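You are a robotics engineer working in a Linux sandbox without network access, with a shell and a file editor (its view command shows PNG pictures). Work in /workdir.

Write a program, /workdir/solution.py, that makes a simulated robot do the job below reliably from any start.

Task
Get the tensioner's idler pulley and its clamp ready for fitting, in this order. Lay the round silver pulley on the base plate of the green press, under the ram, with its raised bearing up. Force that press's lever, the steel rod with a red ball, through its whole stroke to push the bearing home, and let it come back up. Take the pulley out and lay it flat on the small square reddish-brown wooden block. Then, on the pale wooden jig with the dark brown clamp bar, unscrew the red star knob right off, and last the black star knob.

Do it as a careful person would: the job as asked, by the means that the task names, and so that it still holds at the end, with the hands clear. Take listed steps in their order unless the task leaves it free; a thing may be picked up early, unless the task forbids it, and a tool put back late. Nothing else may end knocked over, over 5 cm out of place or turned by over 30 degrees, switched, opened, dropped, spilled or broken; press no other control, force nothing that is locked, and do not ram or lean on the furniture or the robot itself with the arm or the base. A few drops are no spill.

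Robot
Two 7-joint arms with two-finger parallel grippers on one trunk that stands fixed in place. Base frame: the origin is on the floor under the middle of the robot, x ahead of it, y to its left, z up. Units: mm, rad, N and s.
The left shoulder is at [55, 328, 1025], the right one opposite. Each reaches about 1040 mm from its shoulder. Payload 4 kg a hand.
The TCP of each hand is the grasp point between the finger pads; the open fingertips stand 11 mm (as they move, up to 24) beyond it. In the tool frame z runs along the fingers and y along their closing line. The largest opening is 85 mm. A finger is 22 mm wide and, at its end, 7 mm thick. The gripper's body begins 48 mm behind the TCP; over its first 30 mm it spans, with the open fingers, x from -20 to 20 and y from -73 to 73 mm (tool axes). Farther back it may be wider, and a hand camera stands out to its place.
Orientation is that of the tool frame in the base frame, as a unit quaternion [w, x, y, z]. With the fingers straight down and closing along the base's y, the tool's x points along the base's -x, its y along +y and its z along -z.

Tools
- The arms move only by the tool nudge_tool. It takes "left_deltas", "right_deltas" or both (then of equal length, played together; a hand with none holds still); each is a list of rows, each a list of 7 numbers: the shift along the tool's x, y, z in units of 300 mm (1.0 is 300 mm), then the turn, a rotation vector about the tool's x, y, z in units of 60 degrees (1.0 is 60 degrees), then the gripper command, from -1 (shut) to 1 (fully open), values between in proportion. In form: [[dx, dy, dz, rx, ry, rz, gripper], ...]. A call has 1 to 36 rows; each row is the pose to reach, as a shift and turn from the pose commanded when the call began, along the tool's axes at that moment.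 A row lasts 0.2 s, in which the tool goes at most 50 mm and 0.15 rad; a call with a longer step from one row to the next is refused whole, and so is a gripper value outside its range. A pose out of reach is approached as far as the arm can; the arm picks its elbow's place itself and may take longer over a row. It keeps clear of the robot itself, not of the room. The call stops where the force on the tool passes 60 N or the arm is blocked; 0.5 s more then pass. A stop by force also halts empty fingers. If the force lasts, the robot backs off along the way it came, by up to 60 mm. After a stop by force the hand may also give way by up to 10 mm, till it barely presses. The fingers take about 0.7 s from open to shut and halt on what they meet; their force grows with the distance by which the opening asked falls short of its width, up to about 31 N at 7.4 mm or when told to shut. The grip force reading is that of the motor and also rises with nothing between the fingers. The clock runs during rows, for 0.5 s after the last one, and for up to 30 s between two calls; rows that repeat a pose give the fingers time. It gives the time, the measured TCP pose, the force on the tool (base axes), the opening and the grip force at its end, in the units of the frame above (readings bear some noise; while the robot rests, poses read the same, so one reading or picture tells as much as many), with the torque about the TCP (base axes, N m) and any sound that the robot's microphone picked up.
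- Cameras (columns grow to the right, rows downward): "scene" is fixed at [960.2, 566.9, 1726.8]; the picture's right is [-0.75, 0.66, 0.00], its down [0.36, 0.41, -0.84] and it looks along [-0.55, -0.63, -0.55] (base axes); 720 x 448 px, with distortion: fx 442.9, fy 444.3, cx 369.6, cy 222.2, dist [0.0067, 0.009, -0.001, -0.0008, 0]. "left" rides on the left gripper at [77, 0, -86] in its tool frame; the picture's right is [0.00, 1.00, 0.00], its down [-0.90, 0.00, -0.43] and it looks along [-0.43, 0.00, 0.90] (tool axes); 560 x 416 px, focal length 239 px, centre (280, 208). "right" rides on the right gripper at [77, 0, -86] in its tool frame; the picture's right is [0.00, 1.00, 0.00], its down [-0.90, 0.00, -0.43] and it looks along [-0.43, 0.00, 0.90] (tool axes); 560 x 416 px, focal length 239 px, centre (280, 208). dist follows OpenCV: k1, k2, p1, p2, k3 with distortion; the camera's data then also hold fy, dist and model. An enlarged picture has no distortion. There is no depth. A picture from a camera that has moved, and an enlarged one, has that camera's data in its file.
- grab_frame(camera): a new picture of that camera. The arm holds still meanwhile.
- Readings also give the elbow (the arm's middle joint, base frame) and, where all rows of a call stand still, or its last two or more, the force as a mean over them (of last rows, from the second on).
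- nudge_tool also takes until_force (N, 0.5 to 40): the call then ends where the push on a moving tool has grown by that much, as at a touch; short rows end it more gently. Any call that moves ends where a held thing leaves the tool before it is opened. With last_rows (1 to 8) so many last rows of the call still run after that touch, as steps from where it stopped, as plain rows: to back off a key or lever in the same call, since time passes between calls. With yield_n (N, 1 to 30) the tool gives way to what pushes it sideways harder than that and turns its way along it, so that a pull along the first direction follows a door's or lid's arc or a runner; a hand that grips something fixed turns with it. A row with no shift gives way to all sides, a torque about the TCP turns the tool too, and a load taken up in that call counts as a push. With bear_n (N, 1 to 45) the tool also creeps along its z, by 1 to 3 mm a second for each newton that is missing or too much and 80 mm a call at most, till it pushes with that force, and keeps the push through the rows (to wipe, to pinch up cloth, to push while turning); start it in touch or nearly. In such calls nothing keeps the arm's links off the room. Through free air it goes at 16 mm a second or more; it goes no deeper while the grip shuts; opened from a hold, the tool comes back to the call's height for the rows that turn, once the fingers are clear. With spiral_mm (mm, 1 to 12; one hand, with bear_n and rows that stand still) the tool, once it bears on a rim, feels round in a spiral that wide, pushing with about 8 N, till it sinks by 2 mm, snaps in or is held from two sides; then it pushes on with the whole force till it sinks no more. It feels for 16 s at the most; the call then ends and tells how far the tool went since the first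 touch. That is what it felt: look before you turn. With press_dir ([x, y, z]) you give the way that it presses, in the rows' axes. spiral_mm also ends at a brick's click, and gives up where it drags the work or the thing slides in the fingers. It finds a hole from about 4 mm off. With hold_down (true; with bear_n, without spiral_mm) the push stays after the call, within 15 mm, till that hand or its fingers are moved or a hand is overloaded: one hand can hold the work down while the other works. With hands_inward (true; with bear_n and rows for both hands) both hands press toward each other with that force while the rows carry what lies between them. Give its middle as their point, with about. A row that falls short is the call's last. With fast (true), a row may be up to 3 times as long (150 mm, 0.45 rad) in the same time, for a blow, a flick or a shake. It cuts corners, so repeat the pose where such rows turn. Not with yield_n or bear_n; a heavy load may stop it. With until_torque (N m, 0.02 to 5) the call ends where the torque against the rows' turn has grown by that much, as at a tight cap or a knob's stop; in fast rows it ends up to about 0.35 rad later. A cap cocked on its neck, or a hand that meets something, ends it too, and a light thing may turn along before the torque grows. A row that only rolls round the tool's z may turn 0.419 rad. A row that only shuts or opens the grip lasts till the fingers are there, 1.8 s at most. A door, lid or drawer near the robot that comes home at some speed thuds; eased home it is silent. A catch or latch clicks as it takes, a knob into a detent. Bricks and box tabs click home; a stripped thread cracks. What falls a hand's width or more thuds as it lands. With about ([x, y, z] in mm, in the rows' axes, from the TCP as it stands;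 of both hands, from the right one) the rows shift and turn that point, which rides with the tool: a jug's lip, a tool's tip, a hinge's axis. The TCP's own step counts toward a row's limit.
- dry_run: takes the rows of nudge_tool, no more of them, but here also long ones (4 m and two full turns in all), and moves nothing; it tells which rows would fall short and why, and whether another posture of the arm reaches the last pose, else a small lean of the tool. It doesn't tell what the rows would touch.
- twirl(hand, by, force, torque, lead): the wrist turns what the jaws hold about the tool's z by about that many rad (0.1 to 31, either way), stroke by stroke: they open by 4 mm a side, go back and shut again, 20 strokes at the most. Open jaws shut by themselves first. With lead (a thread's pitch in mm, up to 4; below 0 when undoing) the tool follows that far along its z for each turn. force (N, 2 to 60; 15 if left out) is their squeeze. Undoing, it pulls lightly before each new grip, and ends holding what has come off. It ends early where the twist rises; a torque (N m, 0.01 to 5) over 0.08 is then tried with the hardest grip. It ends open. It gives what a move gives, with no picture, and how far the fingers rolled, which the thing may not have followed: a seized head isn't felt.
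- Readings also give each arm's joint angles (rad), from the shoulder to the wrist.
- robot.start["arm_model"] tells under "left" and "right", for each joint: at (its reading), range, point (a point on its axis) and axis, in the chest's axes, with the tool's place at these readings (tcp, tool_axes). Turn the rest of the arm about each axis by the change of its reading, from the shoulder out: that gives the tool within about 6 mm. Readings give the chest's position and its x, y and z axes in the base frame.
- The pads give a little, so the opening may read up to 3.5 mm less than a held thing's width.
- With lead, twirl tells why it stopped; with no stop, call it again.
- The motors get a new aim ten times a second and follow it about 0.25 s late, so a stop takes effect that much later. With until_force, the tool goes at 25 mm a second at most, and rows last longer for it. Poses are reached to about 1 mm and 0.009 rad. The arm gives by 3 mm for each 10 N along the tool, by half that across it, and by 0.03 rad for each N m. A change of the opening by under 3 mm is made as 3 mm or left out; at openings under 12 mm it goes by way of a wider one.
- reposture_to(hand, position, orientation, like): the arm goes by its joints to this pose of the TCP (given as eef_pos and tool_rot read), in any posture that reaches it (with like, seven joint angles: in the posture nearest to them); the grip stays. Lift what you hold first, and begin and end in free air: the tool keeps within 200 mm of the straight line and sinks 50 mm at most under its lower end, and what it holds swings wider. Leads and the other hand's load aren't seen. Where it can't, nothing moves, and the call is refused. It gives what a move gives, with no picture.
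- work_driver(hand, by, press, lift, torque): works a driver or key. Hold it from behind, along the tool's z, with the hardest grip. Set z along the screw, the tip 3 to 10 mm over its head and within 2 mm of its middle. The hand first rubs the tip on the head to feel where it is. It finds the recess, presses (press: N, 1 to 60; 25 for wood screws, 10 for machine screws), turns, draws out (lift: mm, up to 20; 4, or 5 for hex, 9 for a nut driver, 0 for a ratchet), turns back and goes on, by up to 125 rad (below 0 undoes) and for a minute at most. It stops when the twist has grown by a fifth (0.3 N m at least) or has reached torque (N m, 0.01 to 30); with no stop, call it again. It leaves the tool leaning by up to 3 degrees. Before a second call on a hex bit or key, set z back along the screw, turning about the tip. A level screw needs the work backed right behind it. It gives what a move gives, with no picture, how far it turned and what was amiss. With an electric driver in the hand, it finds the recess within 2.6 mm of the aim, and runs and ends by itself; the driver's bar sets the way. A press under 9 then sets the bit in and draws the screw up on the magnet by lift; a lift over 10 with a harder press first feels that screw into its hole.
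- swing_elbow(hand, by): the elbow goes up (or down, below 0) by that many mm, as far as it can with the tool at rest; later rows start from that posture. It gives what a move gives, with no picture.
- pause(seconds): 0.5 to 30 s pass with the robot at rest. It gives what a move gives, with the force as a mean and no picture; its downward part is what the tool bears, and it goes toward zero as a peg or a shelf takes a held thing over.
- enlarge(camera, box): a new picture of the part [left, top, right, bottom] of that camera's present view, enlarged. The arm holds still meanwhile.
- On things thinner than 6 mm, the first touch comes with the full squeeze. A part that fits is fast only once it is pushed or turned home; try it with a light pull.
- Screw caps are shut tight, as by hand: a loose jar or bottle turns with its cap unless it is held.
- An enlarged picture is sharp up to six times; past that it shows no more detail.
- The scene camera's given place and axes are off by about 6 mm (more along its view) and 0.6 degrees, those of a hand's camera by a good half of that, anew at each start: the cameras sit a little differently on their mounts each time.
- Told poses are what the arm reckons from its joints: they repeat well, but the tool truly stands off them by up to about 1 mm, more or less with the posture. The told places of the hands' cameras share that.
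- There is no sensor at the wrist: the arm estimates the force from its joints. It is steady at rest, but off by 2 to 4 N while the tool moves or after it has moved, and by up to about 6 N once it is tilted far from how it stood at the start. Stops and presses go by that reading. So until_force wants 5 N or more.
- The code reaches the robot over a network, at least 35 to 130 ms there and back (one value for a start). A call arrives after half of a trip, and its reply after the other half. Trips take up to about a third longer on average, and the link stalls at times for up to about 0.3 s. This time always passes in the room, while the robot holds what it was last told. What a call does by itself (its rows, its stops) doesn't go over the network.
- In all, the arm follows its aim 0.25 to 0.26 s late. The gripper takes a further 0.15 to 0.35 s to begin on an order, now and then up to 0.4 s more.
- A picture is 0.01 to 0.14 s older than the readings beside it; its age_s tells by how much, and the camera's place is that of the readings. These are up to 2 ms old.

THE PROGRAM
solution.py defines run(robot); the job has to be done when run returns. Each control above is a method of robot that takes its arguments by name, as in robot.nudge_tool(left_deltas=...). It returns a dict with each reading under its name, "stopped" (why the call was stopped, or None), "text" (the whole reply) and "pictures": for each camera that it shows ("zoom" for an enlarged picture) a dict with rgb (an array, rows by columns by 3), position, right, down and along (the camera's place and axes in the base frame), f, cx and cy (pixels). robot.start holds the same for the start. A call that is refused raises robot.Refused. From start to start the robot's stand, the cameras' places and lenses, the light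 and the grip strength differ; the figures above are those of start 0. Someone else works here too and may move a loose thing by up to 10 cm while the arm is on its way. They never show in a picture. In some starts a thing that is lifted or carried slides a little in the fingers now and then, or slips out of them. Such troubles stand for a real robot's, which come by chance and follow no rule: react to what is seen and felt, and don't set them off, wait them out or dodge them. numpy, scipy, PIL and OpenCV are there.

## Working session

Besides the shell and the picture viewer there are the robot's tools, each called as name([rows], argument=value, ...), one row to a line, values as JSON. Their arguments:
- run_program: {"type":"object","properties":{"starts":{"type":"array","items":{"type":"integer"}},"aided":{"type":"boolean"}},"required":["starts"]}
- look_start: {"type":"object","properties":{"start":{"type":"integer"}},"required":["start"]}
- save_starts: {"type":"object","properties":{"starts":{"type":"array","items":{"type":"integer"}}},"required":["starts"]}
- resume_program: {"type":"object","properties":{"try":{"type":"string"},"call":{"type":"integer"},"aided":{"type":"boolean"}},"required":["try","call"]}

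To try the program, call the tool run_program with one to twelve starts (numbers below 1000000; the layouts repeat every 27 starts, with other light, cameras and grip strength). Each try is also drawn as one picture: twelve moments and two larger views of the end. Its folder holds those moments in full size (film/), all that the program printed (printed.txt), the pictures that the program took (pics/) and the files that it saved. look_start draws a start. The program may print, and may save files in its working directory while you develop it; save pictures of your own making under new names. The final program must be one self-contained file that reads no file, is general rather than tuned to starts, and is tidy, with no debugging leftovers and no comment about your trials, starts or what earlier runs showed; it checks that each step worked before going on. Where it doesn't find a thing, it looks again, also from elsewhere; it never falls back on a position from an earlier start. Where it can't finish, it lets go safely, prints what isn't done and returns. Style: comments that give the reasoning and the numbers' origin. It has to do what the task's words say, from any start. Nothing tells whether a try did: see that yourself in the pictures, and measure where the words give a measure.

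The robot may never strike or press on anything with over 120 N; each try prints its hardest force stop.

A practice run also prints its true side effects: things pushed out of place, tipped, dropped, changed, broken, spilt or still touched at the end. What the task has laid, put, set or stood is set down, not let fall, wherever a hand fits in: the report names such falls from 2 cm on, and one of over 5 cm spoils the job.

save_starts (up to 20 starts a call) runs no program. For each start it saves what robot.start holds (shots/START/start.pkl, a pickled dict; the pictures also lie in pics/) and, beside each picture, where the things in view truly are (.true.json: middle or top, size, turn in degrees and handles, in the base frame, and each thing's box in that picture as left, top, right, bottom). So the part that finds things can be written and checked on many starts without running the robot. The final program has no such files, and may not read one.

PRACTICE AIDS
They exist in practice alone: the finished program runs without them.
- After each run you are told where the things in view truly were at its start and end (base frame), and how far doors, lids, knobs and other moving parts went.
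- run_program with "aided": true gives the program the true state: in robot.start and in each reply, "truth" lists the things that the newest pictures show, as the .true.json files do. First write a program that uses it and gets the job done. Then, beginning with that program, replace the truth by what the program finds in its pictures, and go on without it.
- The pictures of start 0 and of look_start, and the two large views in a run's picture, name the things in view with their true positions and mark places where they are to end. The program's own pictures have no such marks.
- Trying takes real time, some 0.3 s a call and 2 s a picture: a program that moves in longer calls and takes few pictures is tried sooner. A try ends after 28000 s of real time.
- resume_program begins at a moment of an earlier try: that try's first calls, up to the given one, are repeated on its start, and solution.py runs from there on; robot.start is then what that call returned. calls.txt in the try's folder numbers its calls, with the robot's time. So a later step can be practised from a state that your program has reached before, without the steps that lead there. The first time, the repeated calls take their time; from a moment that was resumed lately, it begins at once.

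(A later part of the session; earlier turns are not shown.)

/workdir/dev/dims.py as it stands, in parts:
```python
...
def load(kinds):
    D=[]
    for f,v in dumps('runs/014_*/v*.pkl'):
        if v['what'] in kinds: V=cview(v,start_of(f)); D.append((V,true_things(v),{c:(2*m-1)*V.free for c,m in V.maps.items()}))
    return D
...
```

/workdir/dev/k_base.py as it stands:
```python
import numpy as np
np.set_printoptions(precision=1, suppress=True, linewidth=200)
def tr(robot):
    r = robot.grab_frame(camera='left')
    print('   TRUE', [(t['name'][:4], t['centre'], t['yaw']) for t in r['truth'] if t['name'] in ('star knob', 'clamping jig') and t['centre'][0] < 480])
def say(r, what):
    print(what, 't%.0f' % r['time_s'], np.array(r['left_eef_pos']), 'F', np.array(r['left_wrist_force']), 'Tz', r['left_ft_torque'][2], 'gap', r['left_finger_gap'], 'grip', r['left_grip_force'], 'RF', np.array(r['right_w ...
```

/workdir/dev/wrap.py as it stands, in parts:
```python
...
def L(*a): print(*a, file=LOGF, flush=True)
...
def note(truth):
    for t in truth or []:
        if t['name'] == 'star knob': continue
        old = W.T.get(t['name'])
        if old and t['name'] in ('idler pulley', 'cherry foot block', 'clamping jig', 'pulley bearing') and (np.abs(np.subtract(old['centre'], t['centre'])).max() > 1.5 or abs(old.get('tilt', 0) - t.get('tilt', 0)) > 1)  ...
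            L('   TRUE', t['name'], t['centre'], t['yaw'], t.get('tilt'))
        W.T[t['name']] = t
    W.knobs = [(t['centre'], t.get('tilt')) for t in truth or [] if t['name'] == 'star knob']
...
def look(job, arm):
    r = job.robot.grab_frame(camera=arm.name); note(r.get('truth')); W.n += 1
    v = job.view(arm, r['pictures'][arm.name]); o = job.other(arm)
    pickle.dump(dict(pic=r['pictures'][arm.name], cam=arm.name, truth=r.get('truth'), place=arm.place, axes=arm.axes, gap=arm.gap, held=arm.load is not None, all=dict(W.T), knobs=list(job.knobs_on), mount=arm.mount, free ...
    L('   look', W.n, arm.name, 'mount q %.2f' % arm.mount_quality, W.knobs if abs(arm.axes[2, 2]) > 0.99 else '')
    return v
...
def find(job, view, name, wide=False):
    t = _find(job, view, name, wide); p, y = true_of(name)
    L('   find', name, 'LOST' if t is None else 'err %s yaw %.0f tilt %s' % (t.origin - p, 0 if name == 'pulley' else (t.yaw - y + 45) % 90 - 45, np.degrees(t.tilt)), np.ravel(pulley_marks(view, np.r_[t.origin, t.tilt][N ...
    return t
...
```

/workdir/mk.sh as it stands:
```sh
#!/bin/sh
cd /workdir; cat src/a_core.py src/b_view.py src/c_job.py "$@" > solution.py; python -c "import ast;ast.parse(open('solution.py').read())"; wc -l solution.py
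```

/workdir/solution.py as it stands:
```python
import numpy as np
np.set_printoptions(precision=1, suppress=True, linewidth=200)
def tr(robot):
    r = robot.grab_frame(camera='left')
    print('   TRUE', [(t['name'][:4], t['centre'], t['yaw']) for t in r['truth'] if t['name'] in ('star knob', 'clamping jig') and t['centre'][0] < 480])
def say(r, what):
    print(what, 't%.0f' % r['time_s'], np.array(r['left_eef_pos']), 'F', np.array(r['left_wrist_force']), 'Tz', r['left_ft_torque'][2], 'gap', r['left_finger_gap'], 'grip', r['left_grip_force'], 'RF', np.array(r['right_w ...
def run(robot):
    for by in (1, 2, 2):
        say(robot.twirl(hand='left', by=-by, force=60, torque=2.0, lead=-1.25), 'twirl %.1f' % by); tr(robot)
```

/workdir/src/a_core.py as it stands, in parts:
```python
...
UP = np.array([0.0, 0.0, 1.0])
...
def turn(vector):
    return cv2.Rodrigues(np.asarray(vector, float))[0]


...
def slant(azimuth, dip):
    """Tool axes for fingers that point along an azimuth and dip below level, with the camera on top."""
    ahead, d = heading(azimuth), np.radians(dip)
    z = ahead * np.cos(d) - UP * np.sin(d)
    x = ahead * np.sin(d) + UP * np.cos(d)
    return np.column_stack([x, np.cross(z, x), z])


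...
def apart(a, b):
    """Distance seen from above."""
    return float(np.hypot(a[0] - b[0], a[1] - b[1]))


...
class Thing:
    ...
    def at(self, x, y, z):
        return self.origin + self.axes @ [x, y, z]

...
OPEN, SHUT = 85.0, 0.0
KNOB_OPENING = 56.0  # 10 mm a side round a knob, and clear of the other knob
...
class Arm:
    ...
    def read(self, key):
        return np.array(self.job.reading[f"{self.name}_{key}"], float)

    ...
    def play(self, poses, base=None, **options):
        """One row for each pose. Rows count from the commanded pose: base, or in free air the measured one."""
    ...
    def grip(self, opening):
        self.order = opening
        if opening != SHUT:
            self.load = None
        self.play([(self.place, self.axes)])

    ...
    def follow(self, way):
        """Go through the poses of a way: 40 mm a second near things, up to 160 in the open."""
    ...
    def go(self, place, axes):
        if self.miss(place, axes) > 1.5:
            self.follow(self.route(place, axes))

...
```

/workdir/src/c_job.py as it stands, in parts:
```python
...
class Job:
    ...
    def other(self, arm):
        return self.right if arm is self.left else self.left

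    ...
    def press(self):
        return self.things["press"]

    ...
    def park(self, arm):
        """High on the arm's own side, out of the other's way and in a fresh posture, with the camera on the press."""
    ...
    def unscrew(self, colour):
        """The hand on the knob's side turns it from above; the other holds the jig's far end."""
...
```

```bash
cd /workdir && cat > dev/k_survey.py <<'EOF'

def rel(job, arm, knob):
    t = job.robot.grab_frame(camera=arm.name)['truth']
    k = min((x for x in t if x['name'] == 'star knob'), key=lambda x: apart(x['centre'], knob)); j = [x for x in t if x['name'] == 'clamping jig'][0]
    return round((k['yaw'] - j['yaw'] + 180) % 360 - 180), j['yaw']
def twirl_off(job, arm, knob, wrist):
    t0 = arm.read('ft_torque')[2]
    arm.grip(SHUT); out = []; base = (arm.place, arm.axes); p, r = base
    g = arm.read('grip_force')
    for k in range(1, 21):
        pose = (p, r @ turn(-0.04 * k * UP)); arm.play([pose] * 2, base); base = pose
        out.append('%.2f' % (t0 - arm.read('ft_torque')[2]))
        if k % 5 == 0: out.append(str(rel(job, arm, knob)))
    L('EXP', arm.name, 'grip %.1f' % g, ' '.join(out))
    arm.grip(KNOB_OPENING); arm.follow([(arm.place + 60 * UP, arm.axes)])
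    h = job.other(arm); h.follow([(h.place + 40 * UP, h.axes)]); job.park(h); job.park(arm)
    raise StopIteration
Job.twirl_off = twirl_off
def run(robot):
    note(robot.start.get('truth')); job = Job(robot); job.park(job.left)
    v = job.look(job.left); job.find(v, 'press'); job.find(v, 'vise')
    job.left.go(job.press.at(-210, 340, 200), slant(job.inward, 35)); v = job.look(job.left); job.find(v, 'jig'); job.find(v, 'vise'); job.park(job.left)
    for c in ('red', 'black'):
        with suppress(StopIteration): job.unscrew(c)
EOF
./mk.sh dev/wrap.py dev/k_survey.py
```

```text
1368 solution.py
```

run_program(starts=[17,0,2,41,42,43], aided=true)

```text
start 17: the program ran to its end; ended at 141 s after 98 calls; force stops 0; side effects: none; picture: runs/022_start17/film.png
truly, at the start (base frame, mm): idler pulley middle [570.0, -25.0, 911.0], turned 0.0 degrees; arbor press anvil top [730.0, -10.0, 940.0], turned 180.0 degrees; arbor press lever middle [680.0, -79.0, 1191.0], turned to -0.0 degrees (shut 0.0, open 115.0); cherry foot block middle [590.0, 110.0, 912.0], turned 0.0 degrees; clamping jig middle [420.0, 210.0, 920.0], turned 90.0 degrees; vise handle middle [390.0, -256.0, 950.0], turned to 0.0 degrees (shut 0.0, open 4080.0); star knob middle [420.0, 256.0, 941.0], turned 90.0 degrees; steel flat bar middle [350.0, 410.0, 904.0], turned 0.0 degrees; vise jaw middle [390.0, -161.0, 963.0], slid to 0.0 (shut 0.0, open 68.0); jig clamp bar middle [420.0, 210.0, 923.0], turned 90.0 degrees; star knob middle [420.0, 166.0, 941.0], turned 90.0 degrees; mill file middle [450.0, 490.0, 911.0], turned 0.0 degrees; pulley bearing middle [570.0, -25.0, 926.0], slid to 0.0 (shut 0.0, open 10.0)
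truly, at the end (base frame, mm): idler pulley middle [570.0, -25.0, 911.0], turned 0.0 degrees; arbor press anvil top [730.0, -10.0, 940.0], turned 180.0 degrees; arbor press lever middle [680.0, -79.0, 1191.0], turned to -0.0 degrees (shut 0.0, open 115.0); cherry foot block middle [590.0, 110.0, 912.0], turned 0.0 degrees; clamping jig middle [422.0, 212.0, 920.0], turned 95.0 degrees; mill file middle [450.0, 490.0, 911.0], turned 0.0 degrees; star knob middle [418.0, 258.0, 941.0], turned 95.0 degrees; vise handle middle [390.0, -256.0, 950.0], turned to 0.0 degrees (shut 0.0, open 4080.0); steel flat bar middle [350.0, 410.0, 904.0], turned 0.0 degrees; jig clamp bar middle [422.0, 212.0, 923.0], turned 95.0 degrees; star knob middle [426.0, 168.0, 941.0], turned 112.0 degrees; vise jaw middle [390.0, -161.0, 963.0], slid to 0.0 (shut 0.0, open 68.0)
truly, parts that move: arbor press lever turns from 0 (shut) to 115 (open) degrees: -0 at the start, -0 to -0 on the way, -0 at the end; vise handle turns from 0 (shut) to 4080 (open) degrees: 0 at the start, 0 to 0 on the way, 0 at the end; vise jaw slides from 0 (shut) to 68 (open) mm: 0 at the start, 0 to 0 on the way, 0 at the end; pulley bearing slides from 0 (shut) to 10 (open) mm: 0 at the start, 0 to 0 on the way, 0 at the end; arbor press ram slides from 0 (shut) to 40 (open) mm: -0 at the start, -0 to -0 on the way, -0 at the end; island bench top left drawer slides from 0 (shut) to 370 (open) mm: 0 at the start, 0 to 0 on the way, 0 at the end; island bench middle left drawer slides from 0 (shut) to 370 (open) mm: 0 at the start, 0 to 0 on the way, 0 at the end

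start 0: the program ran to its end; ended at 147 s after 99 calls; force stops 0; side effects: none; picture: runs/022_start0/film.png
truly, at the start (base frame, mm): idler pulley middle [570.0, -75.0, 911.0], turned 0.0 degrees; arbor press anvil top [730.0, -60.0, 940.0], turned 180.0 degrees; arbor press lever middle [680.0, -129.0, 1191.0], turned to -0.0 degrees (shut 0.0, open 115.0); cherry foot block middle [590.0, 60.0, 912.0], turned 0.0 degrees; clamping jig middle [420.0, 160.0, 920.0], turned 90.0 degrees; vise handle middle [390.0, -306.0, 950.0], turned to 0.0 degrees (shut 0.0, open 4080.0); vise jaw middle [390.0, -211.0, 963.0], slid to 0.0 (shut 0.0, open 68.0); steel flat bar middle [350.0, 360.0, 904.0], turned 0.0 degrees; star knob middle [420.0, 206.0, 941.0], turned 90.0 degrees; mill file middle [450.0, 440.0, 911.0], turned 0.0 degrees; jig clamp bar middle [420.0, 160.0, 923.0], turned 90.0 degrees; star knob middle [420.0, 116.0, 941.0], turned 90.0 degrees; pulley bearing middle [570.0, -75.0, 926.0], slid to 0.0 (shut 0.0, open 10.0)
truly, at the end (base frame, mm): idler pulley middle [570.0, -75.0, 911.0], turned 0.0 degrees; arbor press anvil top [730.0, -60.0, 940.0], turned 180.0 degrees; arbor press lever middle [680.0, -129.0, 1191.0], turned to -0.0 degrees (shut 0.0, open 115.0); cherry foot block middle [590.0, 60.0, 912.0], turned 0.0 degrees; clamping jig middle [420.0, 160.0, 920.0], turned 91.0 degrees; vise handle middle [390.0, -306.0, 950.0], turned to 0.0 degrees (shut 0.0, open 4080.0); mill file middle [450.0, 440.0, 911.0], turned 0.0 degrees; steel flat bar middle [350.0, 360.0, 904.0], turned 0.0 degrees; vise jaw middle [390.0, -211.0, 963.0], slid to 0.0 (shut 0.0, open 68.0); star knob middle [418.0, 206.0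, 941.0], turned 118.0 degrees; jig clamp bar middle [420.0, 160.0, 923.0], turned 91.0 degrees; star knob middle [420.0, 116.0, 942.0], turned 136.0 degrees; pulley bearing middle [570.0, -75.0, 926.0], slid to 0.0 (shut 0.0, open 10.0); arbor press ram middle [730.0, -60.0, 1117.0], slid to -0.0 (shut 0.0, open 40.0)
truly, parts that move: arbor press lever turns from 0 (shut) to 115 (open) degrees: -0 at the start, -0 to -0 on the way, -0 at the end; vise handle turns from 0 (shut) to 4080 (open) degrees: 0 at the start, 0 to 0 on the way, 0 at the end; vise jaw slides from 0 (shut) to 68 (open) mm: 0 at the start, 0 to 0 on the way, 0 at the end; pulley bearing slides from 0 (shut) to 10 (open) mm: 0 at the start, 0 to 0 on the way, 0 at the end; arbor press ram slides from 0 (shut) to 40 (open) mm: -0 at the start, -0 to -0 on the way, -0 at the end; island bench top left drawer slides from 0 (shut) to 370 (open) mm: 0 at the start, 0 to 0 on the way, 0 at the end; island bench middle left drawer slides from 0 (shut) to 370 (open) mm: 0 at the start, 0 to 0 on the way, 0 at the end

start 2: the program ran to its end; ended at 145 s after 100 calls; force stops 0; side effects: none; picture: runs/022_start2/film.png
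truly, at the start (base frame, mm): idler pulley middle [570.0, -25.0, 911.0], turned 0.0 degrees; arbor press anvil top [730.0, -10.0, 940.0], turned 180.0 degrees; arbor press lever middle [680.0, -79.0, 1191.0], turned to -0.0 degrees (shut 0.0, open 115.0); cherry foot block middle [590.0, 110.0, 912.0], turned 0.0 degrees; clamping jig middle [420.0, 210.0, 920.0], turned 90.0 degrees; vise handle middle [390.0, -256.0, 950.0], turned to 0.0 degrees (shut 0.0, open 4080.0); star knob middle [420.0, 256.0, 941.0], turned 90.0 degrees; steel flat bar middle [350.0, 410.0, 904.0], turned 0.0 degrees; vise jaw middle [390.0, -161.0, 963.0], slid to 0.0 (shut 0.0, open 68.0); jig clamp bar middle [420.0, 210.0, 923.0], turned 90.0 degrees; star knob middle [420.0, 166.0, 941.0], turned 90.0 degrees; mill file middle [450.0, 490.0, 911.0], turned 0.0 degrees; pulley bearing middle [570.0, -25.0, 926.0], slid to 0.0 (shut 0.0, open 10.0)
truly, at the end (base frame, mm): idler pulley middle [570.0, -25.0, 911.0], turned 0.0 degrees; arbor press anvil top [730.0, -10.0, 940.0], turned 180.0 degrees; arbor press lever middle [680.0, -79.0, 1191.0], turned to -0.0 degrees (shut 0.0, open 115.0); cherry foot block middle [590.0, 110.0, 912.0], turned 0.0 degrees; clamping jig middle [419.0, 210.0, 920.0], turned 91.0 degrees; mill file middle [450.0, 490.0, 911.0], turned 0.0 degrees; star knob middle [418.0, 256.0, 942.0], turned 127.0 degrees; vise handle middle [390.0, -256.0, 950.0], turned to 0.0 degrees (shut 0.0, open 4080.0); steel flat bar middle [350.0, 410.0, 904.0], turned 0.0 degrees; jig clamp bar middle [419.0, 210.0, 923.0], turned 91.0 degrees; star knob middle [420.0, 166.0, 942.0], turned 136.0 degrees; vise jaw middle [390.0, -161.0, 963.0], slid to 0.0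 (shut 0.0, open 68.0)
truly, parts that move: arbor press lever turns from 0 (shut) to 115 (open) degrees: -0 at the start, -0 to -0 on the way, -0 at the end; vise handle turns from 0 (shut) to 4080 (open) degrees: 0 at the start, 0 to 0 on the way, 0 at the end; vise jaw slides from 0 (shut) to 68 (open) mm: 0 at the start, 0 to 0 on the way, 0 at the end; pulley bearing slides from 0 (shut) to 10 (open) mm: 0 at the start, 0 to 0 on the way, 0 at the end; arbor press ram slides from 0 (shut) to 40 (open) mm: -0 at the start, -0 to -0 on the way, -0 at the end; island bench top left drawer slides from 0 (shut) to 370 (open) mm: 0 at the start, 0 to 0 on the way, 0 at the end; island bench middle left drawer slides from 0 (shut) to 370 (open) mm: 0 at the start, 0 to 0 on the way, 0 at the end

start 41: the program ran to its end; ended at 153 s after 102 calls; force stops 0; side effects: none; picture: runs/022_start41/film.png
truly, at the start (base frame, mm): idler pulley middle [570.0, -25.0, 911.0], turned 0.0 degrees; arbor press anvil top [730.0, -10.0, 940.0], turned 180.0 degrees; arbor press lever middle [680.0, -79.0, 1191.0], turned to -0.0 degrees (shut 0.0, open 115.0); cherry foot block middle [590.0, 110.0, 912.0], turned 0.0 degrees; clamping jig middle [420.0, 210.0, 920.0], turned 90.0 degrees; vise handle middle [390.0, -256.0, 950.0], turned to 0.0 degrees (shut 0.0, open 4080.0); star knob middle [420.0, 256.0, 941.0], turned 90.0 degrees; steel flat bar middle [350.0, 410.0, 904.0], turned 0.0 degrees; vise jaw middle [390.0, -161.0, 963.0], slid to 0.0 (shut 0.0, open 68.0); jig clamp bar middle [420.0, 210.0, 923.0], turned 90.0 degrees; star knob middle [420.0, 166.0, 941.0], turned 90.0 degrees; mill file middle [450.0, 490.0, 911.0],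 turned 0.0 degrees; pulley bearing middle [570.0, -25.0, 926.0], slid to 0.0 (shut 0.0, open 10.0)
truly, at the end (base frame, mm): idler pulley middle [570.0, -25.0, 911.0], turned 0.0 degrees; arbor press anvil top [730.0, -10.0, 940.0], turned 180.0 degrees; arbor press lever middle [680.0, -79.0, 1191.0], turned to -0.0 degrees (shut 0.0, open 115.0); cherry foot block middle [590.0, 110.0, 912.0], turned 0.0 degrees; clamping jig middle [424.0, 210.0, 920.0], turned 93.0 degrees; mill file middle [450.0, 490.0, 911.0], turned 0.0 degrees; star knob middle [422.0, 256.0, 941.0], turned 93.0 degrees; steel flat bar middle [350.0, 410.0, 904.0], turned 0.0 degrees; vise handle middle [390.0, -256.0, 950.0], turned to 0.0 degrees (shut 0.0, open 4080.0); jig clamp bar middle [424.0, 210.0, 923.0], turned 92.0 degrees; star knob middle [426.0, 166.0, 941.0], turned 93.0 degrees; vise jaw middle [390.0, -161.0, 963.0], slid to 0.0 (shut 0.0, open 68.0)
truly, parts that move: arbor press lever turns from 0 (shut) to 115 (open) degrees: -0 at the start, -0 to -0 on the way, -0 at the end; vise handle turns from 0 (shut) to 4080 (open) degrees: 0 at the start, 0 to 0 on the way, 0 at the end; vise jaw slides from 0 (shut) to 68 (open) mm: 0 at the start, 0 to 0 on the way, 0 at the end; pulley bearing slides from 0 (shut) to 10 (open) mm: 0 at the start, 0 to 0 on the way, 0 at the end; arbor press ram slides from 0 (shut) to 40 (open) mm: -0 at the start, -0 to -0 on the way, -0 at the end; island bench top left drawer slides from 0 (shut) to 370 (open) mm: 0 at the start, 0 to 0 on the way, 0 at the end; island bench middle left drawer slides from 0 (shut) to 370 (open) mm: 0 at the start, 0 to 0 on the way, 0 at the end

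start 42: the program ran to its end; ended at 144 s after 100 calls; force stops 0; side effects: none; picture: runs/022_start42/film.png
truly, at the start (base frame, mm): idler pulley middle [570.0, -25.0, 911.0], turned 0.0 degrees; arbor press anvil top [730.0, -10.0, 940.0], turned 180.0 degrees; arbor press lever middle [680.0, -79.0, 1191.0], turned to -0.0 degrees (shut 0.0, open 115.0); cherry foot block middle [590.0, 110.0, 912.0], turned 0.0 degrees; clamping jig middle [420.0, 210.0, 920.0], turned 90.0 degrees; vise handle middle [390.0, -256.0, 950.0], turned to 0.0 degrees (shut 0.0, open 4080.0); star knob middle [420.0, 256.0, 941.0], turned 90.0 degrees; steel flat bar middle [350.0, 410.0, 904.0], turned 0.0 degrees; vise jaw middle [390.0, -161.0, 963.0], slid to 0.0 (shut 0.0, open 68.0); jig clamp bar middle [420.0, 210.0, 923.0], turned 90.0 degrees; star knob middle [420.0, 166.0, 941.0], turned 90.0 degrees; mill file middle [450.0, 490.0, 911.0], turned 0.0 degrees; pulley bearing middle [570.0, -25.0, 926.0], slid to 0.0 (shut 0.0, open 10.0)
truly, at the end (base frame, mm): idler pulley middle [570.0, -25.0, 911.0], turned 0.0 degrees; arbor press anvil top [730.0, -10.0, 940.0], turned 180.0 degrees; arbor press lever middle [680.0, -79.0, 1191.0], turned to -0.0 degrees (shut 0.0, open 115.0); cherry foot block middle [590.0, 110.0, 912.0], turned 0.0 degrees; clamping jig middle [421.0, 210.0, 920.0], turned 94.0 degrees; mill file middle [450.0, 490.0, 911.0], turned 0.0 degrees; star knob middle [418.0, 256.0, 941.0], turned 94.0 degrees; vise handle middle [390.0, -256.0, 950.0], turned to 0.0 degrees (shut 0.0, open 4080.0); steel flat bar middle [350.0, 410.0, 904.0], turned 0.0 degrees; jig clamp bar middle [421.0, 210.0, 923.0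], turned 94.0 degrees; star knob middle [425.0, 166.0, 941.0], turned 94.0 degrees; vise jaw middle [390.0, -161.0, 963.0], slid to 0.0 (shut 0.0, open 68.0)
truly, parts that move: arbor press lever turns from 0 (shut) to 115 (open) degrees: -0 at the start, -0 to -0 on the way, -0 at the end; vise handle turns from 0 (shut) to 4080 (open) degrees: 0 at the start, 0 to 0 on the way, 0 at the end; vise jaw slides from 0 (shut) to 68 (open) mm: 0 at the start, 0 to 0 on the way, 0 at the end; pulley bearing slides from 0 (shut) to 10 (open) mm: 0 at the start, 0 to 0 on the way, 0 at the end; arbor press ram slides from 0 (shut) to 40 (open) mm: -0 at the start, -0 to -0 on the way, -0 at the end; island bench top left drawer slides from 0 (shut) to 370 (open) mm: 0 at the start, 0 to 0 on the way, 0 at the end; island bench middle left drawer slides from 0 (shut) to 370 (open) mm: 0 at the start, 0 to 0 on the way, 0 at the end

start 43: the program ran to its end; ended at 145 s after 99 calls; force stops 0; side effects: none; picture: runs/022_start43/film.png
truly, at the start (base frame, mm): idler pulley middle [570.0, -25.0, 911.0], turned 0.0 degrees; arbor press anvil top [730.0, -10.0, 940.0], turned 180.0 degrees; arbor press lever middle [680.0, -79.0, 1191.0], turned to -0.0 degrees (shut 0.0, open 115.0); cherry foot block middle [590.0, 110.0, 912.0], turned 0.0 degrees; clamping jig middle [420.0, 210.0, 920.0], turned 90.0 degrees; vise handle middle [390.0, -256.0, 950.0], turned to 0.0 degrees (shut 0.0, open 4080.0); star knob middle [420.0, 256.0, 941.0], turned 90.0 degrees; steel flat bar middle [350.0, 410.0, 904.0], turned 0.0 degrees; vise jaw middle [390.0, -161.0, 963.0], slid to 0.0 (shut 0.0, open 68.0); jig clamp bar middle [420.0, 210.0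, 923.0], turned 90.0 degrees; star knob middle [420.0, 166.0, 941.0], turned 90.0 degrees; mill file middle [450.0, 490.0, 911.0], turned 0.0 degrees; pulley bearing middle [570.0, -25.0, 926.0], slid to 0.0 (shut 0.0, open 10.0)
truly, at the end (base frame, mm): idler pulley middle [570.0, -25.0, 911.0], turned 0.0 degrees; arbor press anvil top [730.0, -10.0, 940.0], turned 180.0 degrees; arbor press lever middle [680.0, -79.0, 1191.0], turned to -0.0 degrees (shut 0.0, open 115.0); cherry foot block middle [590.0, 110.0, 912.0], turned 0.0 degrees; clamping jig middle [420.0, 210.0, 920.0], turned 91.0 degrees; mill file middle [450.0, 490.0, 911.0], turned 0.0 degrees; star knob middle [419.0, 256.0, 942.0], turned 126.0 degrees; vise handle middle [390.0, -256.0, 950.0], turned to 0.0 degrees (shut 0.0, open 4080.0); steel flat bar middle [350.0, 410.0, 904.0], turned 0.0 degrees; jig clamp bar middle [420.0, 210.0, 923.0], turned 91.0 degrees; vise jaw middle [390.0, -161.0, 963.0], slid to 0.0 (shut 0.0, open 68.0); star knob middle [420.0, 166.0, 942.0], turned 137.0 degrees
truly, parts that move: arbor press lever turns from 0 (shut) to 115 (open) degrees: -0 at the start, -0 to -0 on the way, -0 at the end; vise handle turns from 0 (shut) to 4080 (open) degrees: 0 at the start, 0 to 0 on the way, 0 at the end; vise jaw slides from 0 (shut) to 68 (open) mm: 0 at the start, 0 to 0 on the way, 0 at the end; pulley bearing slides from 0 (shut) to 10 (open) mm: 0 at the start, 0 to 0 on the way, 0 at the end; arbor press ram slides from 0 (shut) to 40 (open) mm: -0 at the start, -0 to -0 on the way, -0 at the end; island bench top left drawer slides from 0 (shut) to 370 (open) mm: 0 at the start, 0 to 0 on the way, 0 at the end; island bench middle left drawer slides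 from 0 (shut) to 370 (open) mm: 0 at the start, 0 to 0 on the way, 0 at the end
```

```bash
cd /workdir && grep EXP runs/022*/log.txt | cut -c6-
```

```text
022_start0/log.txt:EXP right grip 31.2 0.61 0.77 0.69 0.67 0.52 (11, 90.0) 0.44 0.41 0.56 0.41 0.21 (23, 90.0) 0.29 0.31 0.08 0.17 0.37 (34, 90.0) 0.27 0.27 0.19 0.13 0.19 (46, 90.0)
022_start0/log.txt:EXP left grip 30.9 0.75 0.71 0.61 0.63 0.49 (2, 90.0) 0.43 0.39 0.49 0.73 0.80 (3, 91.0) 0.79 0.67 0.60 0.63 0.50 (15, 91.0) 0.42 0.32 0.23 0.24 0.11 (27, 91.0)
022_start17/log.txt:EXP right grip 21.9 0.67 0.66 0.69 0.60 0.60 (3, 91.0) 0.59 0.58 0.52 0.55 0.40 (3, 92.0) 0.46 0.52 0.73 0.71 0.69 (6, 93.0) 0.65 0.62 0.55 0.39 0.46 (17, 93.0)
022_start17/log.txt:EXP left grip 21.8 0.53 0.49 0.56 0.34 0.37 (0, 94.0) 0.47 0.60 0.78 0.65 0.57 (0, 94.0) 0.64 0.55 0.49 0.40 0.42 (0, 94.0) 0.24 0.42 0.57 0.65 0.59 (0, 95.0)
022_start2/log.txt:EXP right grip 37.5 0.46 0.50 0.56 0.51 0.44 (9, 91.0) 0.39 0.41 0.42 0.36 0.35 (21, 91.0) 0.33 0.30 0.16 0.16 0.02 (34, 90.0) 0.11 0.09 0.07 0.06 0.06 (45, 90.0)
022_start2/log.txt:EXP left grip 38.0 0.77 0.80 0.82 0.79 0.55 (2, 91.0) 0.74 0.80 0.71 0.69 0.66 (12, 91.0) 0.59 0.44 0.38 0.38 0.32 (24, 91.0) 0.24 0.03 0.11 0.16 0.12 (35, 91.0)
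022_start41/log.txt:EXP right grip 22.6 0.51 0.54 0.47 0.33 0.42 (0, 92.0) 0.51 0.33 0.35 0.23 0.17 (0, 92.0) 0.36 0.49 0.48 0.44 0.30 (1, 92.0) 0.43 0.37 0.37 0.29 0.16 (1, 92.0)
022_start41/log.txt:EXP left grip 22.7 0.33 0.22 0.20 0.09 0.18 (0, 92.0) 0.28 0.69 0.57 0.60 0.28 (1, 92.0) 0.36 0.41 0.31 0.41 0.18 (0, 92.0) 0.13 0.47 0.54 0.51 0.52 (0, 93.0)
022_start42/log.txt:EXP right grip 22.3 0.63 0.50 0.58 0.48 0.45 (0, 92.0) 0.34 0.33 0.32 0.14 0.27 (0, 92.0) 0.33 0.48 0.59 0.39 0.44 (0, 93.0) 0.32 0.44 0.24 0.32 0.22 (1, 92.0)
022_start42/log.txt:EXP left grip 22.2 0.35 0.31 0.32 0.16 0.35 (0, 93.0) 0.46 0.51 0.57 0.49 0.47 (0, 94.0) 0.51 0.43 0.44 0.20 0.35 (0, 94.0) 0.32 0.30 0.50 0.48 0.51 (0, 94.0)
022_start43/log.txt:EXP right grip 38.7 0.47 0.59 0.58 0.55 0.52 (11, 90.0) 0.40 0.44 0.36 0.45 0.10 (23, 90.0) 0.09 0.20 0.15 0.13 0.09 (34, 90.0) 0.17 0.01 0.00 0.14 0.11 (46, 90.0)
022_start43/log.txt:EXP left grip 39.1 0.54 0.42 0.27 0.44 0.53 (0, 91.0) 0.72 0.64 0.77 0.74 0.54 (11, 91.0) 0.51 0.49 0.30 0.20 0.26 (23, 91.0) 0.28 0.12 0.14 0.17 -0.04 (35, 91.0)
```

```bash
cd /workdir && python - <<'EOF'
import json,glob
f=glob.glob('shots/0/pics/*scene*.true.json')[0]
d=json.load(open(f))
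for t in (d if isinstance(d,list) else d.get('things',d)):
    if t['name'] in('star knob','clamping jig','idler pulley'): print(t)
EOF
cat > dev/k_pawl.py <<'EOF'
from scipy.spatial.transform import Rotation
UP=np.array([0,0,1.])
def rv(v): return Rotation.from_rotvec(v).as_matrix()
class H:
    def __init__(s,robot,name): s.r=robot; s.n=name; s.last=robot.start
    def get(s,k): return np.array(s.last[s.n+'_'+k],float)
    @property
    def p(s): return s.get('eef_pos')
    @property
    def R(s): w,x,y,z=s.get('tool_rot'); return Rotation.from_quat([x,y,z,w]).as_matrix()
    def play(s,poses,g,base=None,**k):
        p0,r0=base or (s.p,s.R)
        s.last=s.r.nudge_tool(**{s.n+'_deltas':[[*map(float,(p-p0)@r0/300),*map(float,Rotation.from_matrix(r0.T@r).as_rotvec()/(np.pi/3)),g] for p,r in poses]},**k)
        if s.last['stopped']: print('STOP',s.last['stopped'][:80])
def slant(az):
    a=np.radians(az); x=np.array([np.cos(a),np.sin(a),0]); return np.column_stack([x,np.cross(-UP,x),-UP])
def state(robot,knob):
    t=robot.grab_frame(camera='left')['truth']
    k=min((x for x in t if x['name']=='star knob'),key=lambda x:np.hypot(*(np.array(x['centre'])-knob)[:2])); j=[x for x in t if x['name']=='clamping jig'][0]
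    return np.array(k['centre']), round((k['yaw']-j['yaw']+180)%360-180), j['yaw'], j.get('tilt')
def pawl(robot,T,knob,e,az0,steps,step=0.08,per=1):
    def pose(a): r=slant(az0+np.degrees(a)); return np.r_[knob[:2],954]+e*r[:,0], r
    w=Rotation.from_matrix(T.R.T@pose(0)[1]).as_rotvec(); n=int(abs(w[2])/0.14)+2
    T.play([(T.p+(pose(0)[0]-T.p)*k/n,T.R@rv(w*k/n)) for k in range(1,n+1)],0.35)
    T.play([pose(0)]*2,0.35); f0=T.get('wrist_force')
    T.play([pose(0)],-1); print('e',e,'gap',T.get('finger_gap'))
    for k in range(steps):
        T.play([pose((k+(i+1)/per)*step) for i in range(per)],-1,pose(k*step))
        f=T.get('wrist_force')-f0; tz=T.get('ft_torque')[2]+np.cross(T.p-knob,f)[2]/1000
        c,rel,jy,jt=state(robot,knob) if k%2 else (knob,'','','')
        print('  %.2f F%s Tk %.2f gap %.1f'%((k+1)*step,(f@T.R).round().astype(int),tz,T.get('finger_gap')),*(('off %.1f'%((T.p-c)@T.R[:,0]),'rel',rel,'jig',jy,jt) if k%2 else ()))
    T.play([(T.p,T.R)],0.35,pose(steps*step))
EOF
cat dev/k_base.py dev/k_pawl.py - > solution.py <<'EOF'
def run(robot):
    T=H(robot,'left'); R=H(robot,'right')
    R.play([(R.p,R.R)]*6,-1,bear_n=40,hold_down=True,press_dir=(-UP@R.R).tolist()); print(R.get('wrist_force'))
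    knob=state(robot,T.p)[0]
    pawl(robot,T,knob,13,-95,16)
EOF
```

```text
{'name': 'idler pulley', 'centre': [570.0, -75.0, 911.0], 'size': [80.0, 80.0, 22.0], 'yaw': 0.0, 'tilt': 0, 'foot_top_z': [900.0, 922.0], 'box': [294, 326, 332, 361]}
{'name': 'clamping jig', 'centre': [420.0, 160.0, 920.0], 'size': [160.0, 80.0, 40.0], 'yaw': 90.0, 'tilt': 0, 'foot_top_z': [900.0, 940.0], 'box': [392, 337, 469, 406]}
{'name': 'star knob', 'centre': [420.0, 206.0, 941.0], 'size': [36.0, 37.0, 26.0], 'yaw': 90.0, 'tilt': 0, 'foot_top_z': [928.0, 954.0], 'box': [437, 361, 455, 379]}
{'name': 'star knob', 'centre': [420.0, 116.0, 941.0], 'size': [36.0, 37.0, 26.0], 'yaw': 90.0, 'tilt': 0, 'foot_top_z': [928.0, 954.0], 'box': [407, 338, 424, 355]}
```

resume_program(try="018_start17", call=172, aided=true)

```text
start 17: the program ran to its end; ended at 543 s after 30 calls; force stops 0; side effects: jig plate is still touched; picture: runs/023_start17/film.png
truly, at the start (base frame, mm): idler pulley middle [570.0, -25.0, 911.0], turned 0.0 degrees; arbor press anvil top [730.0, -10.0, 940.0], turned 180.0 degrees; arbor press lever middle [680.0, -79.0, 1191.0], turned to -0.0 degrees (shut 0.0, open 115.0); cherry foot block middle [590.0, 110.0, 912.0], turned 0.0 degrees; clamping jig middle [420.0, 210.0, 920.0], turned 90.0 degrees; vise handle middle [390.0, -256.0, 950.0], turned to 0.0 degrees (shut 0.0, open 4080.0); star knob middle [420.0, 256.0, 941.0], turned 90.0 degrees; steel flat bar middle [350.0, 410.0, 904.0], turned 0.0 degrees; vise jaw middle [390.0, -161.0, 963.0], slid to 0.0 (shut 0.0, open 68.0); jig clamp bar middle [420.0, 210.0, 923.0], turned 90.0 degrees; star knob middle [420.0, 166.0, 941.0], turned 90.0 degrees; mill file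 middle [450.0, 490.0, 911.0], turned 0.0 degrees; pulley bearing middle [570.0, -25.0, 926.0], slid to 0.0 (shut 0.0, open 10.0)
truly, at the end (base frame, mm): idler pulley middle [590.0, 108.0, 936.0], turned -23.0 degrees; arbor press anvil top [730.0, -10.0, 940.0], turned 180.0 degrees; arbor press lever middle [680.0, -79.0, 1191.0], turned to -0.0 degrees (shut 0.0, open 115.0); cherry foot block middle [590.0, 110.0, 912.0], turned 0.0 degrees; clamping jig middle [420.0, 211.0, 920.0], turned 94.0 degrees; star knob middle [417.0, 257.0, 941.0], turned 96.0 degrees; jig clamp bar middle [420.0, 211.0, 923.0], turned 94.0 degrees; star knob middle [536.0, 164.0, 914.0], turned -71.0 degrees; pulley bearing middle [590.0, 108.0, 941.0], slid to 10.0 (shut 0.0, open 10.0); steel flat bar middle [350.0, 410.0, 904.0], turned 0.0 degrees; mill file middle [450.0, 490.0, 911.0], turned 0.0 degrees; vise jaw middle [390.0, -161.0, 963.0], slid to 0.0 (shut 0.0, open 68.0); arbor press ram middle [730.0, -10.0, 1117.0], slid to 0.0 (shut 0.0, open 40.0); vise handle middle [390.0, -256.0, 950.0], turned to 0.0 degrees (shut 0.0, open 4080.0)
truly, parts that move: arbor press lever turns from 0 (shut) to 115 (open) degrees: -0 at the start, -0 to -0 on the way, -0 at the end; vise handle turns from 0 (shut) to 4080 (open) degrees: 0 at the start, 0 to 0 on the way, 0 at the end; vise jaw slides from 0 (shut) to 68 (open) mm: 0 at the start, 0 to 0 on the way, 0 at the end; pulley bearing slides from 0 (shut) to 10 (open) mm: 0 at the start, 0 to 10 on the way, 10 at the end; arbor press ram slides from 0 (shut) to 40 (open) mm: 0 at the start, 0 to 0 on the way, 0 at the end
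[-4.3 -8.9 40.4]
e 13 gap 36.3
  0.08 F[ 1 -2  0] Tk -0.59 gap 36.8
  0.16 F[-1 -2  0] Tk -0.43 gap 36.8 off 13.5 rel 0 jig 92.0 0
  0.24 F[0 4 0] Tk -0.28 gap 36.3
  0.32 F[-3  4  0] Tk -0.35 gap 36.1 off 11.4 rel 0 jig 92.0 0
  0.40 F[-4  3  1] Tk -0.43 gap 36.1
  0.48 F[-1  2  1] Tk -0.25 gap 34.7 off 11.9 rel 0 jig 92.0 0
  0.56 F[2 2 2] Tk -0.38 gap 34.0
  0.64 F[3 3 1] Tk -0.48 gap 33.6 off 14.6 rel 0 jig 92.0 0
  0.72 F[5 2 1] Tk -0.51 gap 33.1
  0.80 F[5 2 0] Tk -0.51 gap 32.9 off 17.0 rel 0 jig 92.0 0
  0.88 F[5 3 1] Tk -0.79 gap 33.1
  0.96 F[9 2 2] Tk 0.06 gap 31.3 off 19.3 rel 1 jig 93.0 0
  1.04 F[8 3 2] Tk -0.02 gap 29.2
  1.12 F[8 2 2] Tk -0.09 gap 27.1 off 21.2 rel 2 jig 93.0 0
  1.20 F[9 4 1] Tk -0.28 gap 26.0
  1.28 F[9 4 1] Tk -0.22 gap 25.3 off 23.0 rel 2 jig 94.0 0
```

```bash
cd /workdir && python - <<'EOF'
s=open('dev/k_pawl.py').read()
s=s[:s.index('def pawl')]+'''def pawl(robot,T,knob,e,az0,steps,step=0.08,per=1,z=954,ey=0):
    def pose(a): r=slant(az0+np.degrees(a)); return np.r_[knob[:2],z]+e*r[:,0]+ey*r[:,1], r
    w=Rotation.from_matrix(T.R.T@pose(0)[1]).as_rotvec(); n=int(abs(w[2])/0.14)+2
    T.play([(T.p+(pose(0)[0]-T.p)*k/n,T.R@rv(w*k/n)) for k in range(1,n+1)],0.35)
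    T.play([pose(0)]*2,0.35); f0=T.get('wrist_force')
    T.play([pose(0)],-1,pose(0)); print('e',e,'gap',T.get('finger_gap'),'err',(T.p-pose(0)[0])@T.R)
    for k in range(steps):
        T.play([pose((k+(i+1)/per)*step) for i in range(per)],-1,pose(k*step))
        f=T.get('wrist_force')-f0; tz=T.get('ft_torque')[2]+np.cross(T.p-knob,f)[2]/1000
        c,rel,jy,jt=state(robot,knob)
        print('  %.2f F%s Tk %.2f gap %.1f'%((k+1)*step,(f@T.R).round().astype(int),tz,T.get('finger_gap')),'err',((T.p-pose((k+1)*step)[0])@T.R)[:2],'knob',((c-knob)@T.R)[:2],'rel',rel)
    T.play([(T.p,T.R)],0.35,pose(steps*step))
'''
open('dev/k_pawl.py','w').write(s)
EOF
cat dev/k_base.py dev/k_pawl.py - > solution.py <<'EOF'
def run(robot):
    T=H(robot,'left'); R=H(robot,'right')
    R.play([(R.p,R.R)]*6,-1,bear_n=40,hold_down=True,press_dir=(-UP@R.R).tolist()); print(R.get('wrist_force'))
    for e in (8,11,14):
        knob=state(robot,T.p)[0]
        pawl(robot,T,knob,e,-100,6,0.2,2)
EOF
```

```text
(no output)
```

resume_program(try="018_start17", call=172, aided=true)

```text
start 17: the program ran to its end; ended at 561 s after 52 calls; force stops 0; side effects: jig plate is still touched; picture: runs/024_start17/film.png
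truly, at the start (base frame, mm): idler pulley middle [570.0, -25.0, 911.0], turned 0.0 degrees; arbor press anvil top [730.0, -10.0, 940.0], turned 180.0 degrees; arbor press lever middle [680.0, -79.0, 1191.0], turned to -0.0 degrees (shut 0.0, open 115.0); cherry foot block middle [590.0, 110.0, 912.0], turned 0.0 degrees; clamping jig middle [420.0, 210.0, 920.0], turned 90.0 degrees; vise handle middle [390.0, -256.0, 950.0], turned to 0.0 degrees (shut 0.0, open 4080.0); star knob middle [420.0, 256.0, 941.0], turned 90.0 degrees; steel flat bar middle [350.0, 410.0, 904.0], turned 0.0 degrees; vise jaw middle [390.0, -161.0, 963.0], slid to 0.0 (shut 0.0, open 68.0); jig clamp bar middle [420.0, 210.0, 923.0], turned 90.0 degrees; star knob middle [420.0, 166.0, 941.0], turned 90.0 degrees; mill file middle [450.0, 490.0, 911.0], turned 0.0 degrees; pulley bearing middle [570.0, -25.0, 926.0], slid to 0.0 (shut 0.0, open 10.0)
truly, at the end (base frame, mm): idler pulley middle [590.0, 108.0, 936.0], turned -23.0 degrees; arbor press anvil top [730.0, -10.0, 940.0], turned 180.0 degrees; arbor press lever middle [680.0, -79.0, 1191.0], turned to -0.0 degrees (shut 0.0, open 115.0); cherry foot block middle [590.0, 110.0, 912.0], turned 0.0 degrees; clamping jig middle [420.0, 210.0, 920.0], turned 94.0 degrees; star knob middle [417.0, 254.0, 942.0], turned -125.0 degrees; jig clamp bar middle [420.0, 210.0, 923.0], turned 94.0 degrees; star knob middle [536.0, 164.0, 914.0], turned -71.0 degrees; pulley bearing middle [590.0, 108.0, 941.0], slid to 10.0 (shut 0.0, open 10.0); steel flat bar middle [350.0, 410.0, 904.0], turned 0.0 degrees; mill file middle [450.0, 490.0, 911.0], turned 0.0 degrees; vise jaw middle [390.0, -161.0, 963.0], slid to 0.0 (shut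 0.0, open 68.0); arbor press ram middle [730.0, -10.0, 1117.0], slid to 0.0 (shut 0.0, open 40.0); vise handle middle [390.0, -256.0, 950.0], turned to 0.0 degrees (shut 0.0, open 4080.0)
truly, parts that move: arbor press lever turns from 0 (shut) to 115 (open) degrees: -0 at the start, -0 to -0 on the way, -0 at the end; vise handle turns from 0 (shut) to 4080 (open) degrees: 0 at the start, 0 to 0 on the way, 0 at the end; vise jaw slides from 0 (shut) to 68 (open) mm: 0 at the start, 0 to 0 on the way, 0 at the end; pulley bearing slides from 0 (shut) to 10 (open) mm: 0 at the start, 0 to 10 on the way, 10 at the end; arbor press ram slides from 0 (shut) to 40 (open) mm: 0 at the start, 0 to 0 on the way, 0 at the end
[-4.3 -8.9 40.4]
e 8 gap 36.1 err [ 0.3 -1.5  0.4]
  0.20 F[-3  2  1] Tk -0.59 gap 36.8 err [-0.2  0.8] knob [1. 1.] rel 1
  0.40 F[-4  4  0] Tk -0.35 gap 36.1 err [-1.4  1.5] knob [0.8 1.2] rel 1
  0.60 F[-2  2  1] Tk -0.57 gap 36.3 err [0.5 1.6] knob [-0.4  0.9] rel 1
  0.80 F[3 1 1] Tk -0.42 gap 34.7 err [3.5 0.9] knob [-0.6  0.8] rel 1
  1.00 F[4 3 1] Tk -0.68 gap 34.7 err [3.3 1.9] knob [-2.2  2.1] rel 3
  1.20 F[3 3 0] Tk -0.37 gap 34.7 err [2.6 1.8] knob [-3.4  2.1] rel 14
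e 11 gap 34.7 err [ 0.4 -0.7 -0.9]
  0.20 F[ 5 -3 -2] Tk -0.57 gap 33.6 err [ 3.2 -0.3] knob [0. 0.] rel 14
  0.40 F[ 6 -1 -2] Tk -0.10 gap 33.6 err [ 3.5 -0.6] knob [0. 0.] rel 26
  0.60 F[ 6 -1 -1] Tk 0.03 gap 33.6 err [ 3.3 -0.6] knob [0. 0.] rel 38
  0.80 F[ 6  2 -2] Tk -0.07 gap 33.6 err [ 3.6 -0.4] knob [0. 0.] rel 49
  1.00 F[6 1 0] Tk 0.04 gap 33.6 err [ 3.6 -0.1] knob [-0.7  0.7] rel 61
  1.20 F[6 1 0] Tk -0.11 gap 33.6 err [ 3.5 -0.2] knob [-0.9  0.5] rel 72
e 14 gap 33.6 err [ 0.6 -1.3 -1.2]
  0.20 F[ 3 -2 -3] Tk -0.13 gap 33.6 err [ 1.  -1.1] knob [0. 0.] rel 83
  0.40 F[ 4 -2 -1] Tk -0.24 gap 33.6 err [ 1.2 -0.9] knob [1.  0.2] rel 95
  0.60 F[ 4  0 -3] Tk -0.21 gap 33.6 err [ 1.5 -0.9] knob [0.9 0.4] rel 106
  0.80 F[ 4  0 -2] Tk -0.15 gap 33.6 err [ 1.5 -0.8] knob [0.8 0.6] rel 118
  1.00 F[ 4  1 -2] Tk -0.11 gap 33.6 err [ 1.7 -0.4] knob [0.7 0.7] rel 129
  1.20 F[ 3  1 -2] Tk -0.33 gap 33.6 err [ 2.  -0.2] knob [1.4 0.3] rel 140
```

```bash
cd /workdir && cat >> dev/k_pawl.py <<'EOF'
def stroke(robot,T,e,pre,sgn=1,phase=0,aim=105.5,total=0.6,z=954,n=6,per=1):
    t=robot.grab_frame(camera='left')['truth']; k=min((x for x in t if x['name']=='star knob'),key=lambda x:np.hypot(*(np.array(x['centre'])-T.p)[:2])); knob=np.array(k['centre'])
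    azs=[k['yaw']-90*sgn+360/7*i for i in range(-14,8)]; az0=min(azs,key=lambda a:abs(a-(aim-180-28*sgn)))+phase*sgn
    def pose(a,o): r=slant(az0+sgn*np.degrees(a)); return np.r_[knob[:2],z]+o*r[:,0], r
    w=Rotation.from_matrix(T.R.T@pose(0,e)[1]).as_rotvec(); m=int(abs(w[2])/0.14)+2
    T.play([(T.p+(pose(0,e)[0]-T.p)*i/m,T.R@rv(w*i/m)) for i in range(1,m+1)],0.35)
    T.play([pose(0,e)]*2,0.35); f0=T.get('wrist_force'); t0=T.get('ft_torque')[2]
    T.play([pose(0,e)],-1,pose(0,e)); base=pose(0,e); out=['%.1f'%T.get('finger_gap')]
    for i in range(1,n+1):
        nxt=pose(total*i/n,e-pre); T.play([nxt],-1,base); base=nxt
        f=T.get('wrist_force')-f0; tz=T.get('ft_torque')[2]-t0+np.cross(T.p-knob,f)[2]/1000
        out.append('%.2f/%.0f/%.0f/%.1f'%(-sgn*tz,f@T.R[:,0],(T.p-knob)@T.R[:,0],T.get('finger_gap')))
    c,rel,jy,jt=state(robot,knob)
    print('e',e,'pre',pre,'ph',phase,*out,'moved',((c-knob)@T.R)[:2],'rel',rel)
    T.play([base],0.35,base)
EOF
cat dev/k_base.py dev/k_pawl.py - > solution.py <<'EOF'
def run(robot):
    T=H(robot,'left'); R=H(robot,'right')
    R.play([(R.p,R.R)]*6,-1,bear_n=40,hold_down=True,press_dir=(-UP@R.R).tolist())
    for e,pre,ph in ((0,0,0),(14,0,0),(14,4,0),(14,8,0),(12,4,0),(16,6,0),(14,4,-8),(14,4,8)):
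        stroke(robot,T,e,pre,-1,ph,total=0.42)
    for k in range(2): stroke(robot,T,14,4)
EOF
```

```text
(no output)
```

resume_program(try="018_start17", call=172, aided=true)

```text
start 17: the program ran to its end; ended at 642 s after 121 calls; force stops 0; side effects: jig plate was pushed out of place; picture: runs/025_start17/film.png
truly, at the start (base frame, mm): idler pulley middle [570.0, -25.0, 911.0], turned 0.0 degrees; arbor press anvil top [730.0, -10.0, 940.0], turned 180.0 degrees; arbor press lever middle [680.0, -79.0, 1191.0], turned to -0.0 degrees (shut 0.0, open 115.0); cherry foot block middle [590.0, 110.0, 912.0], turned 0.0 degrees; clamping jig middle [420.0, 210.0, 920.0], turned 90.0 degrees; vise handle middle [390.0, -256.0, 950.0], turned to 0.0 degrees (shut 0.0, open 4080.0); star knob middle [420.0, 256.0, 941.0], turned 90.0 degrees; steel flat bar middle [350.0, 410.0, 904.0], turned 0.0 degrees; vise jaw middle [390.0, -161.0, 963.0], slid to 0.0 (shut 0.0, open 68.0); jig clamp bar middle [420.0, 210.0, 923.0], turned 90.0 degrees; star knob middle [420.0, 166.0, 941.0], turned 90.0 degrees; mill file middle [450.0, 490.0, 911.0], turned 0.0 degrees; pulley bearing middle [570.0, -25.0, 926.0], slid to 0.0 (shut 0.0, open 10.0)
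truly, at the end (base frame, mm): idler pulley middle [590.0, 108.0, 936.0], turned -23.0 degrees; arbor press anvil top [730.0, -10.0, 940.0], turned 180.0 degrees; arbor press lever middle [680.0, -79.0, 1191.0], turned to -0.0 degrees (shut 0.0, open 115.0); cherry foot block middle [590.0, 110.0, 912.0], turned 0.0 degrees; clamping jig middle [402.0, 254.0, 920.0], turned 140.0 degrees; star knob middle [367.0, 284.0, 941.0], turned 140.0 degrees; jig clamp bar middle [402.0, 254.0, 923.0], turned 139.0 degrees; star knob middle [536.0, 164.0, 914.0], turned -71.0 degrees; pulley bearing middle [590.0, 108.0, 941.0], slid to 10.0 (shut 0.0, open 10.0); steel flat bar middle [350.0, 410.0, 904.0], turned 0.0 degrees; mill file middle [450.0, 490.0, 911.0], turned 0.0 degrees; vise jaw middle [390.0, -161.0, 963.0], slid to 0.0 (shut 0.0, open 68.0); arbor press ram middle [730.0, -10.0, 1117.0], slid to 0.0 (shut 0.0, open 40.0); vise handle middle [390.0, -256.0, 950.0], turned to 0.0 degrees (shut 0.0, open 4080.0)
truly, parts that move: arbor press lever turns from 0 (shut) to 115 (open) degrees: -0 at the start, -0 to -0 on the way, -0 at the end; vise handle turns from 0 (shut) to 4080 (open) degrees: 0 at the start, 0 to 0 on the way, 0 at the end; vise jaw slides from 0 (shut) to 68 (open) mm: 0 at the start, 0 to 0 on the way, 0 at the end; pulley bearing slides from 0 (shut) to 10 (open) mm: 0 at the start, 0 to 10 on the way, 10 at the end; arbor press ram slides from 0 (shut) to 40 (open) mm: 0 at the start, 0 to 0 on the way, 0 at the end
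e 0 pre 0 ph 0 36.1 0.57/3/1/36.1 0.53/1/-0/36.3 0.47/-1/-1/36.8 0.46/-2/-1/36.8 0.37/-2/-1/36.8 0.51/-2/-2/36.3 moved [ 1.4 -1.5] rel 0
e 14 pre 0 ph 0 34.5 0.65/4/15/34.7 0.47/6/16/34.7 0.07/5/17/32.9 0.09/7/18/31.3 0.09/9/19/29.7 0.25/9/20/28.3 moved [-1.4  0.1] rel 0
e 14 pre 4 ph 0 34.0 0.68/12/15/34.0 0.65/14/17/34.5 0.05/11/16/31.3 0.11/14/17/29.7 0.27/15/18/28.3 0.26/18/19/27.1 moved [-2.7  3. ] rel 0
e 14 pre 8 ph 0 34.5 0.71/15/13/34.7 0.81/16/13/34.7 0.13/15/13/32.4 0.22/18/15/30.8 0.34/19/16/29.7 0.24/19/16/28.3 moved [-4.8  3.7] rel 0
e 12 pre 4 ph 0 35.6 0.64/11/13/35.6 0.71/14/13/36.1 0.66/14/14/36.1 0.27/15/16/34.5 0.22/18/17/32.9 0.34/19/17/31.5 moved [-2.3 -2.8] rel 0
e 16 pre 6 ph 0 33.6 0.70/15/17/33.6 0.24/15/17/31.5 0.32/17/19/29.7 0.33/17/20/28.1 0.35/21/20/26.9 0.16/15/17/26.0 moved [-6.3  2.3] rel 0
e 14 pre 4 ph -8 34.0 0.40/9/14/34.0 0.64/11/15/33.6 0.80/12/16/34.0 0.87/14/17/34.0 0.20/15/19/31.5 0.19/18/20/29.9 moved [ 0. -1.] rel 0
e 14 pre 4 ph 8 36.1 0.52/10/16/36.1 -0.01/13/17/33.6 0.21/17/19/32.4 0.15/17/20/30.8 0.31/18/21/29.9 0.37/20/22/29.2 moved [0. 0.] rel 0
e 14 pre 4 ph 0 0.0 -0.12/1/10/0.0 -0.06/1/10/0.0 0.12/1/10/0.0 0.17/1/11/0.0 0.08/2/10/0.0 0.08/1/10/0.0 moved [-31.6   7.8] rel 0
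e 14 pre 4 ph 0 34.5 0.12/0/11/34.5 -0.00/-0/10/34.5 -0.11/1/10/34.5 -0.11/-2/10/34.5 -0.03/-1/11/34.5 -0.00/-0/11/34.5 moved [-3.4  1.2] rel 0
```

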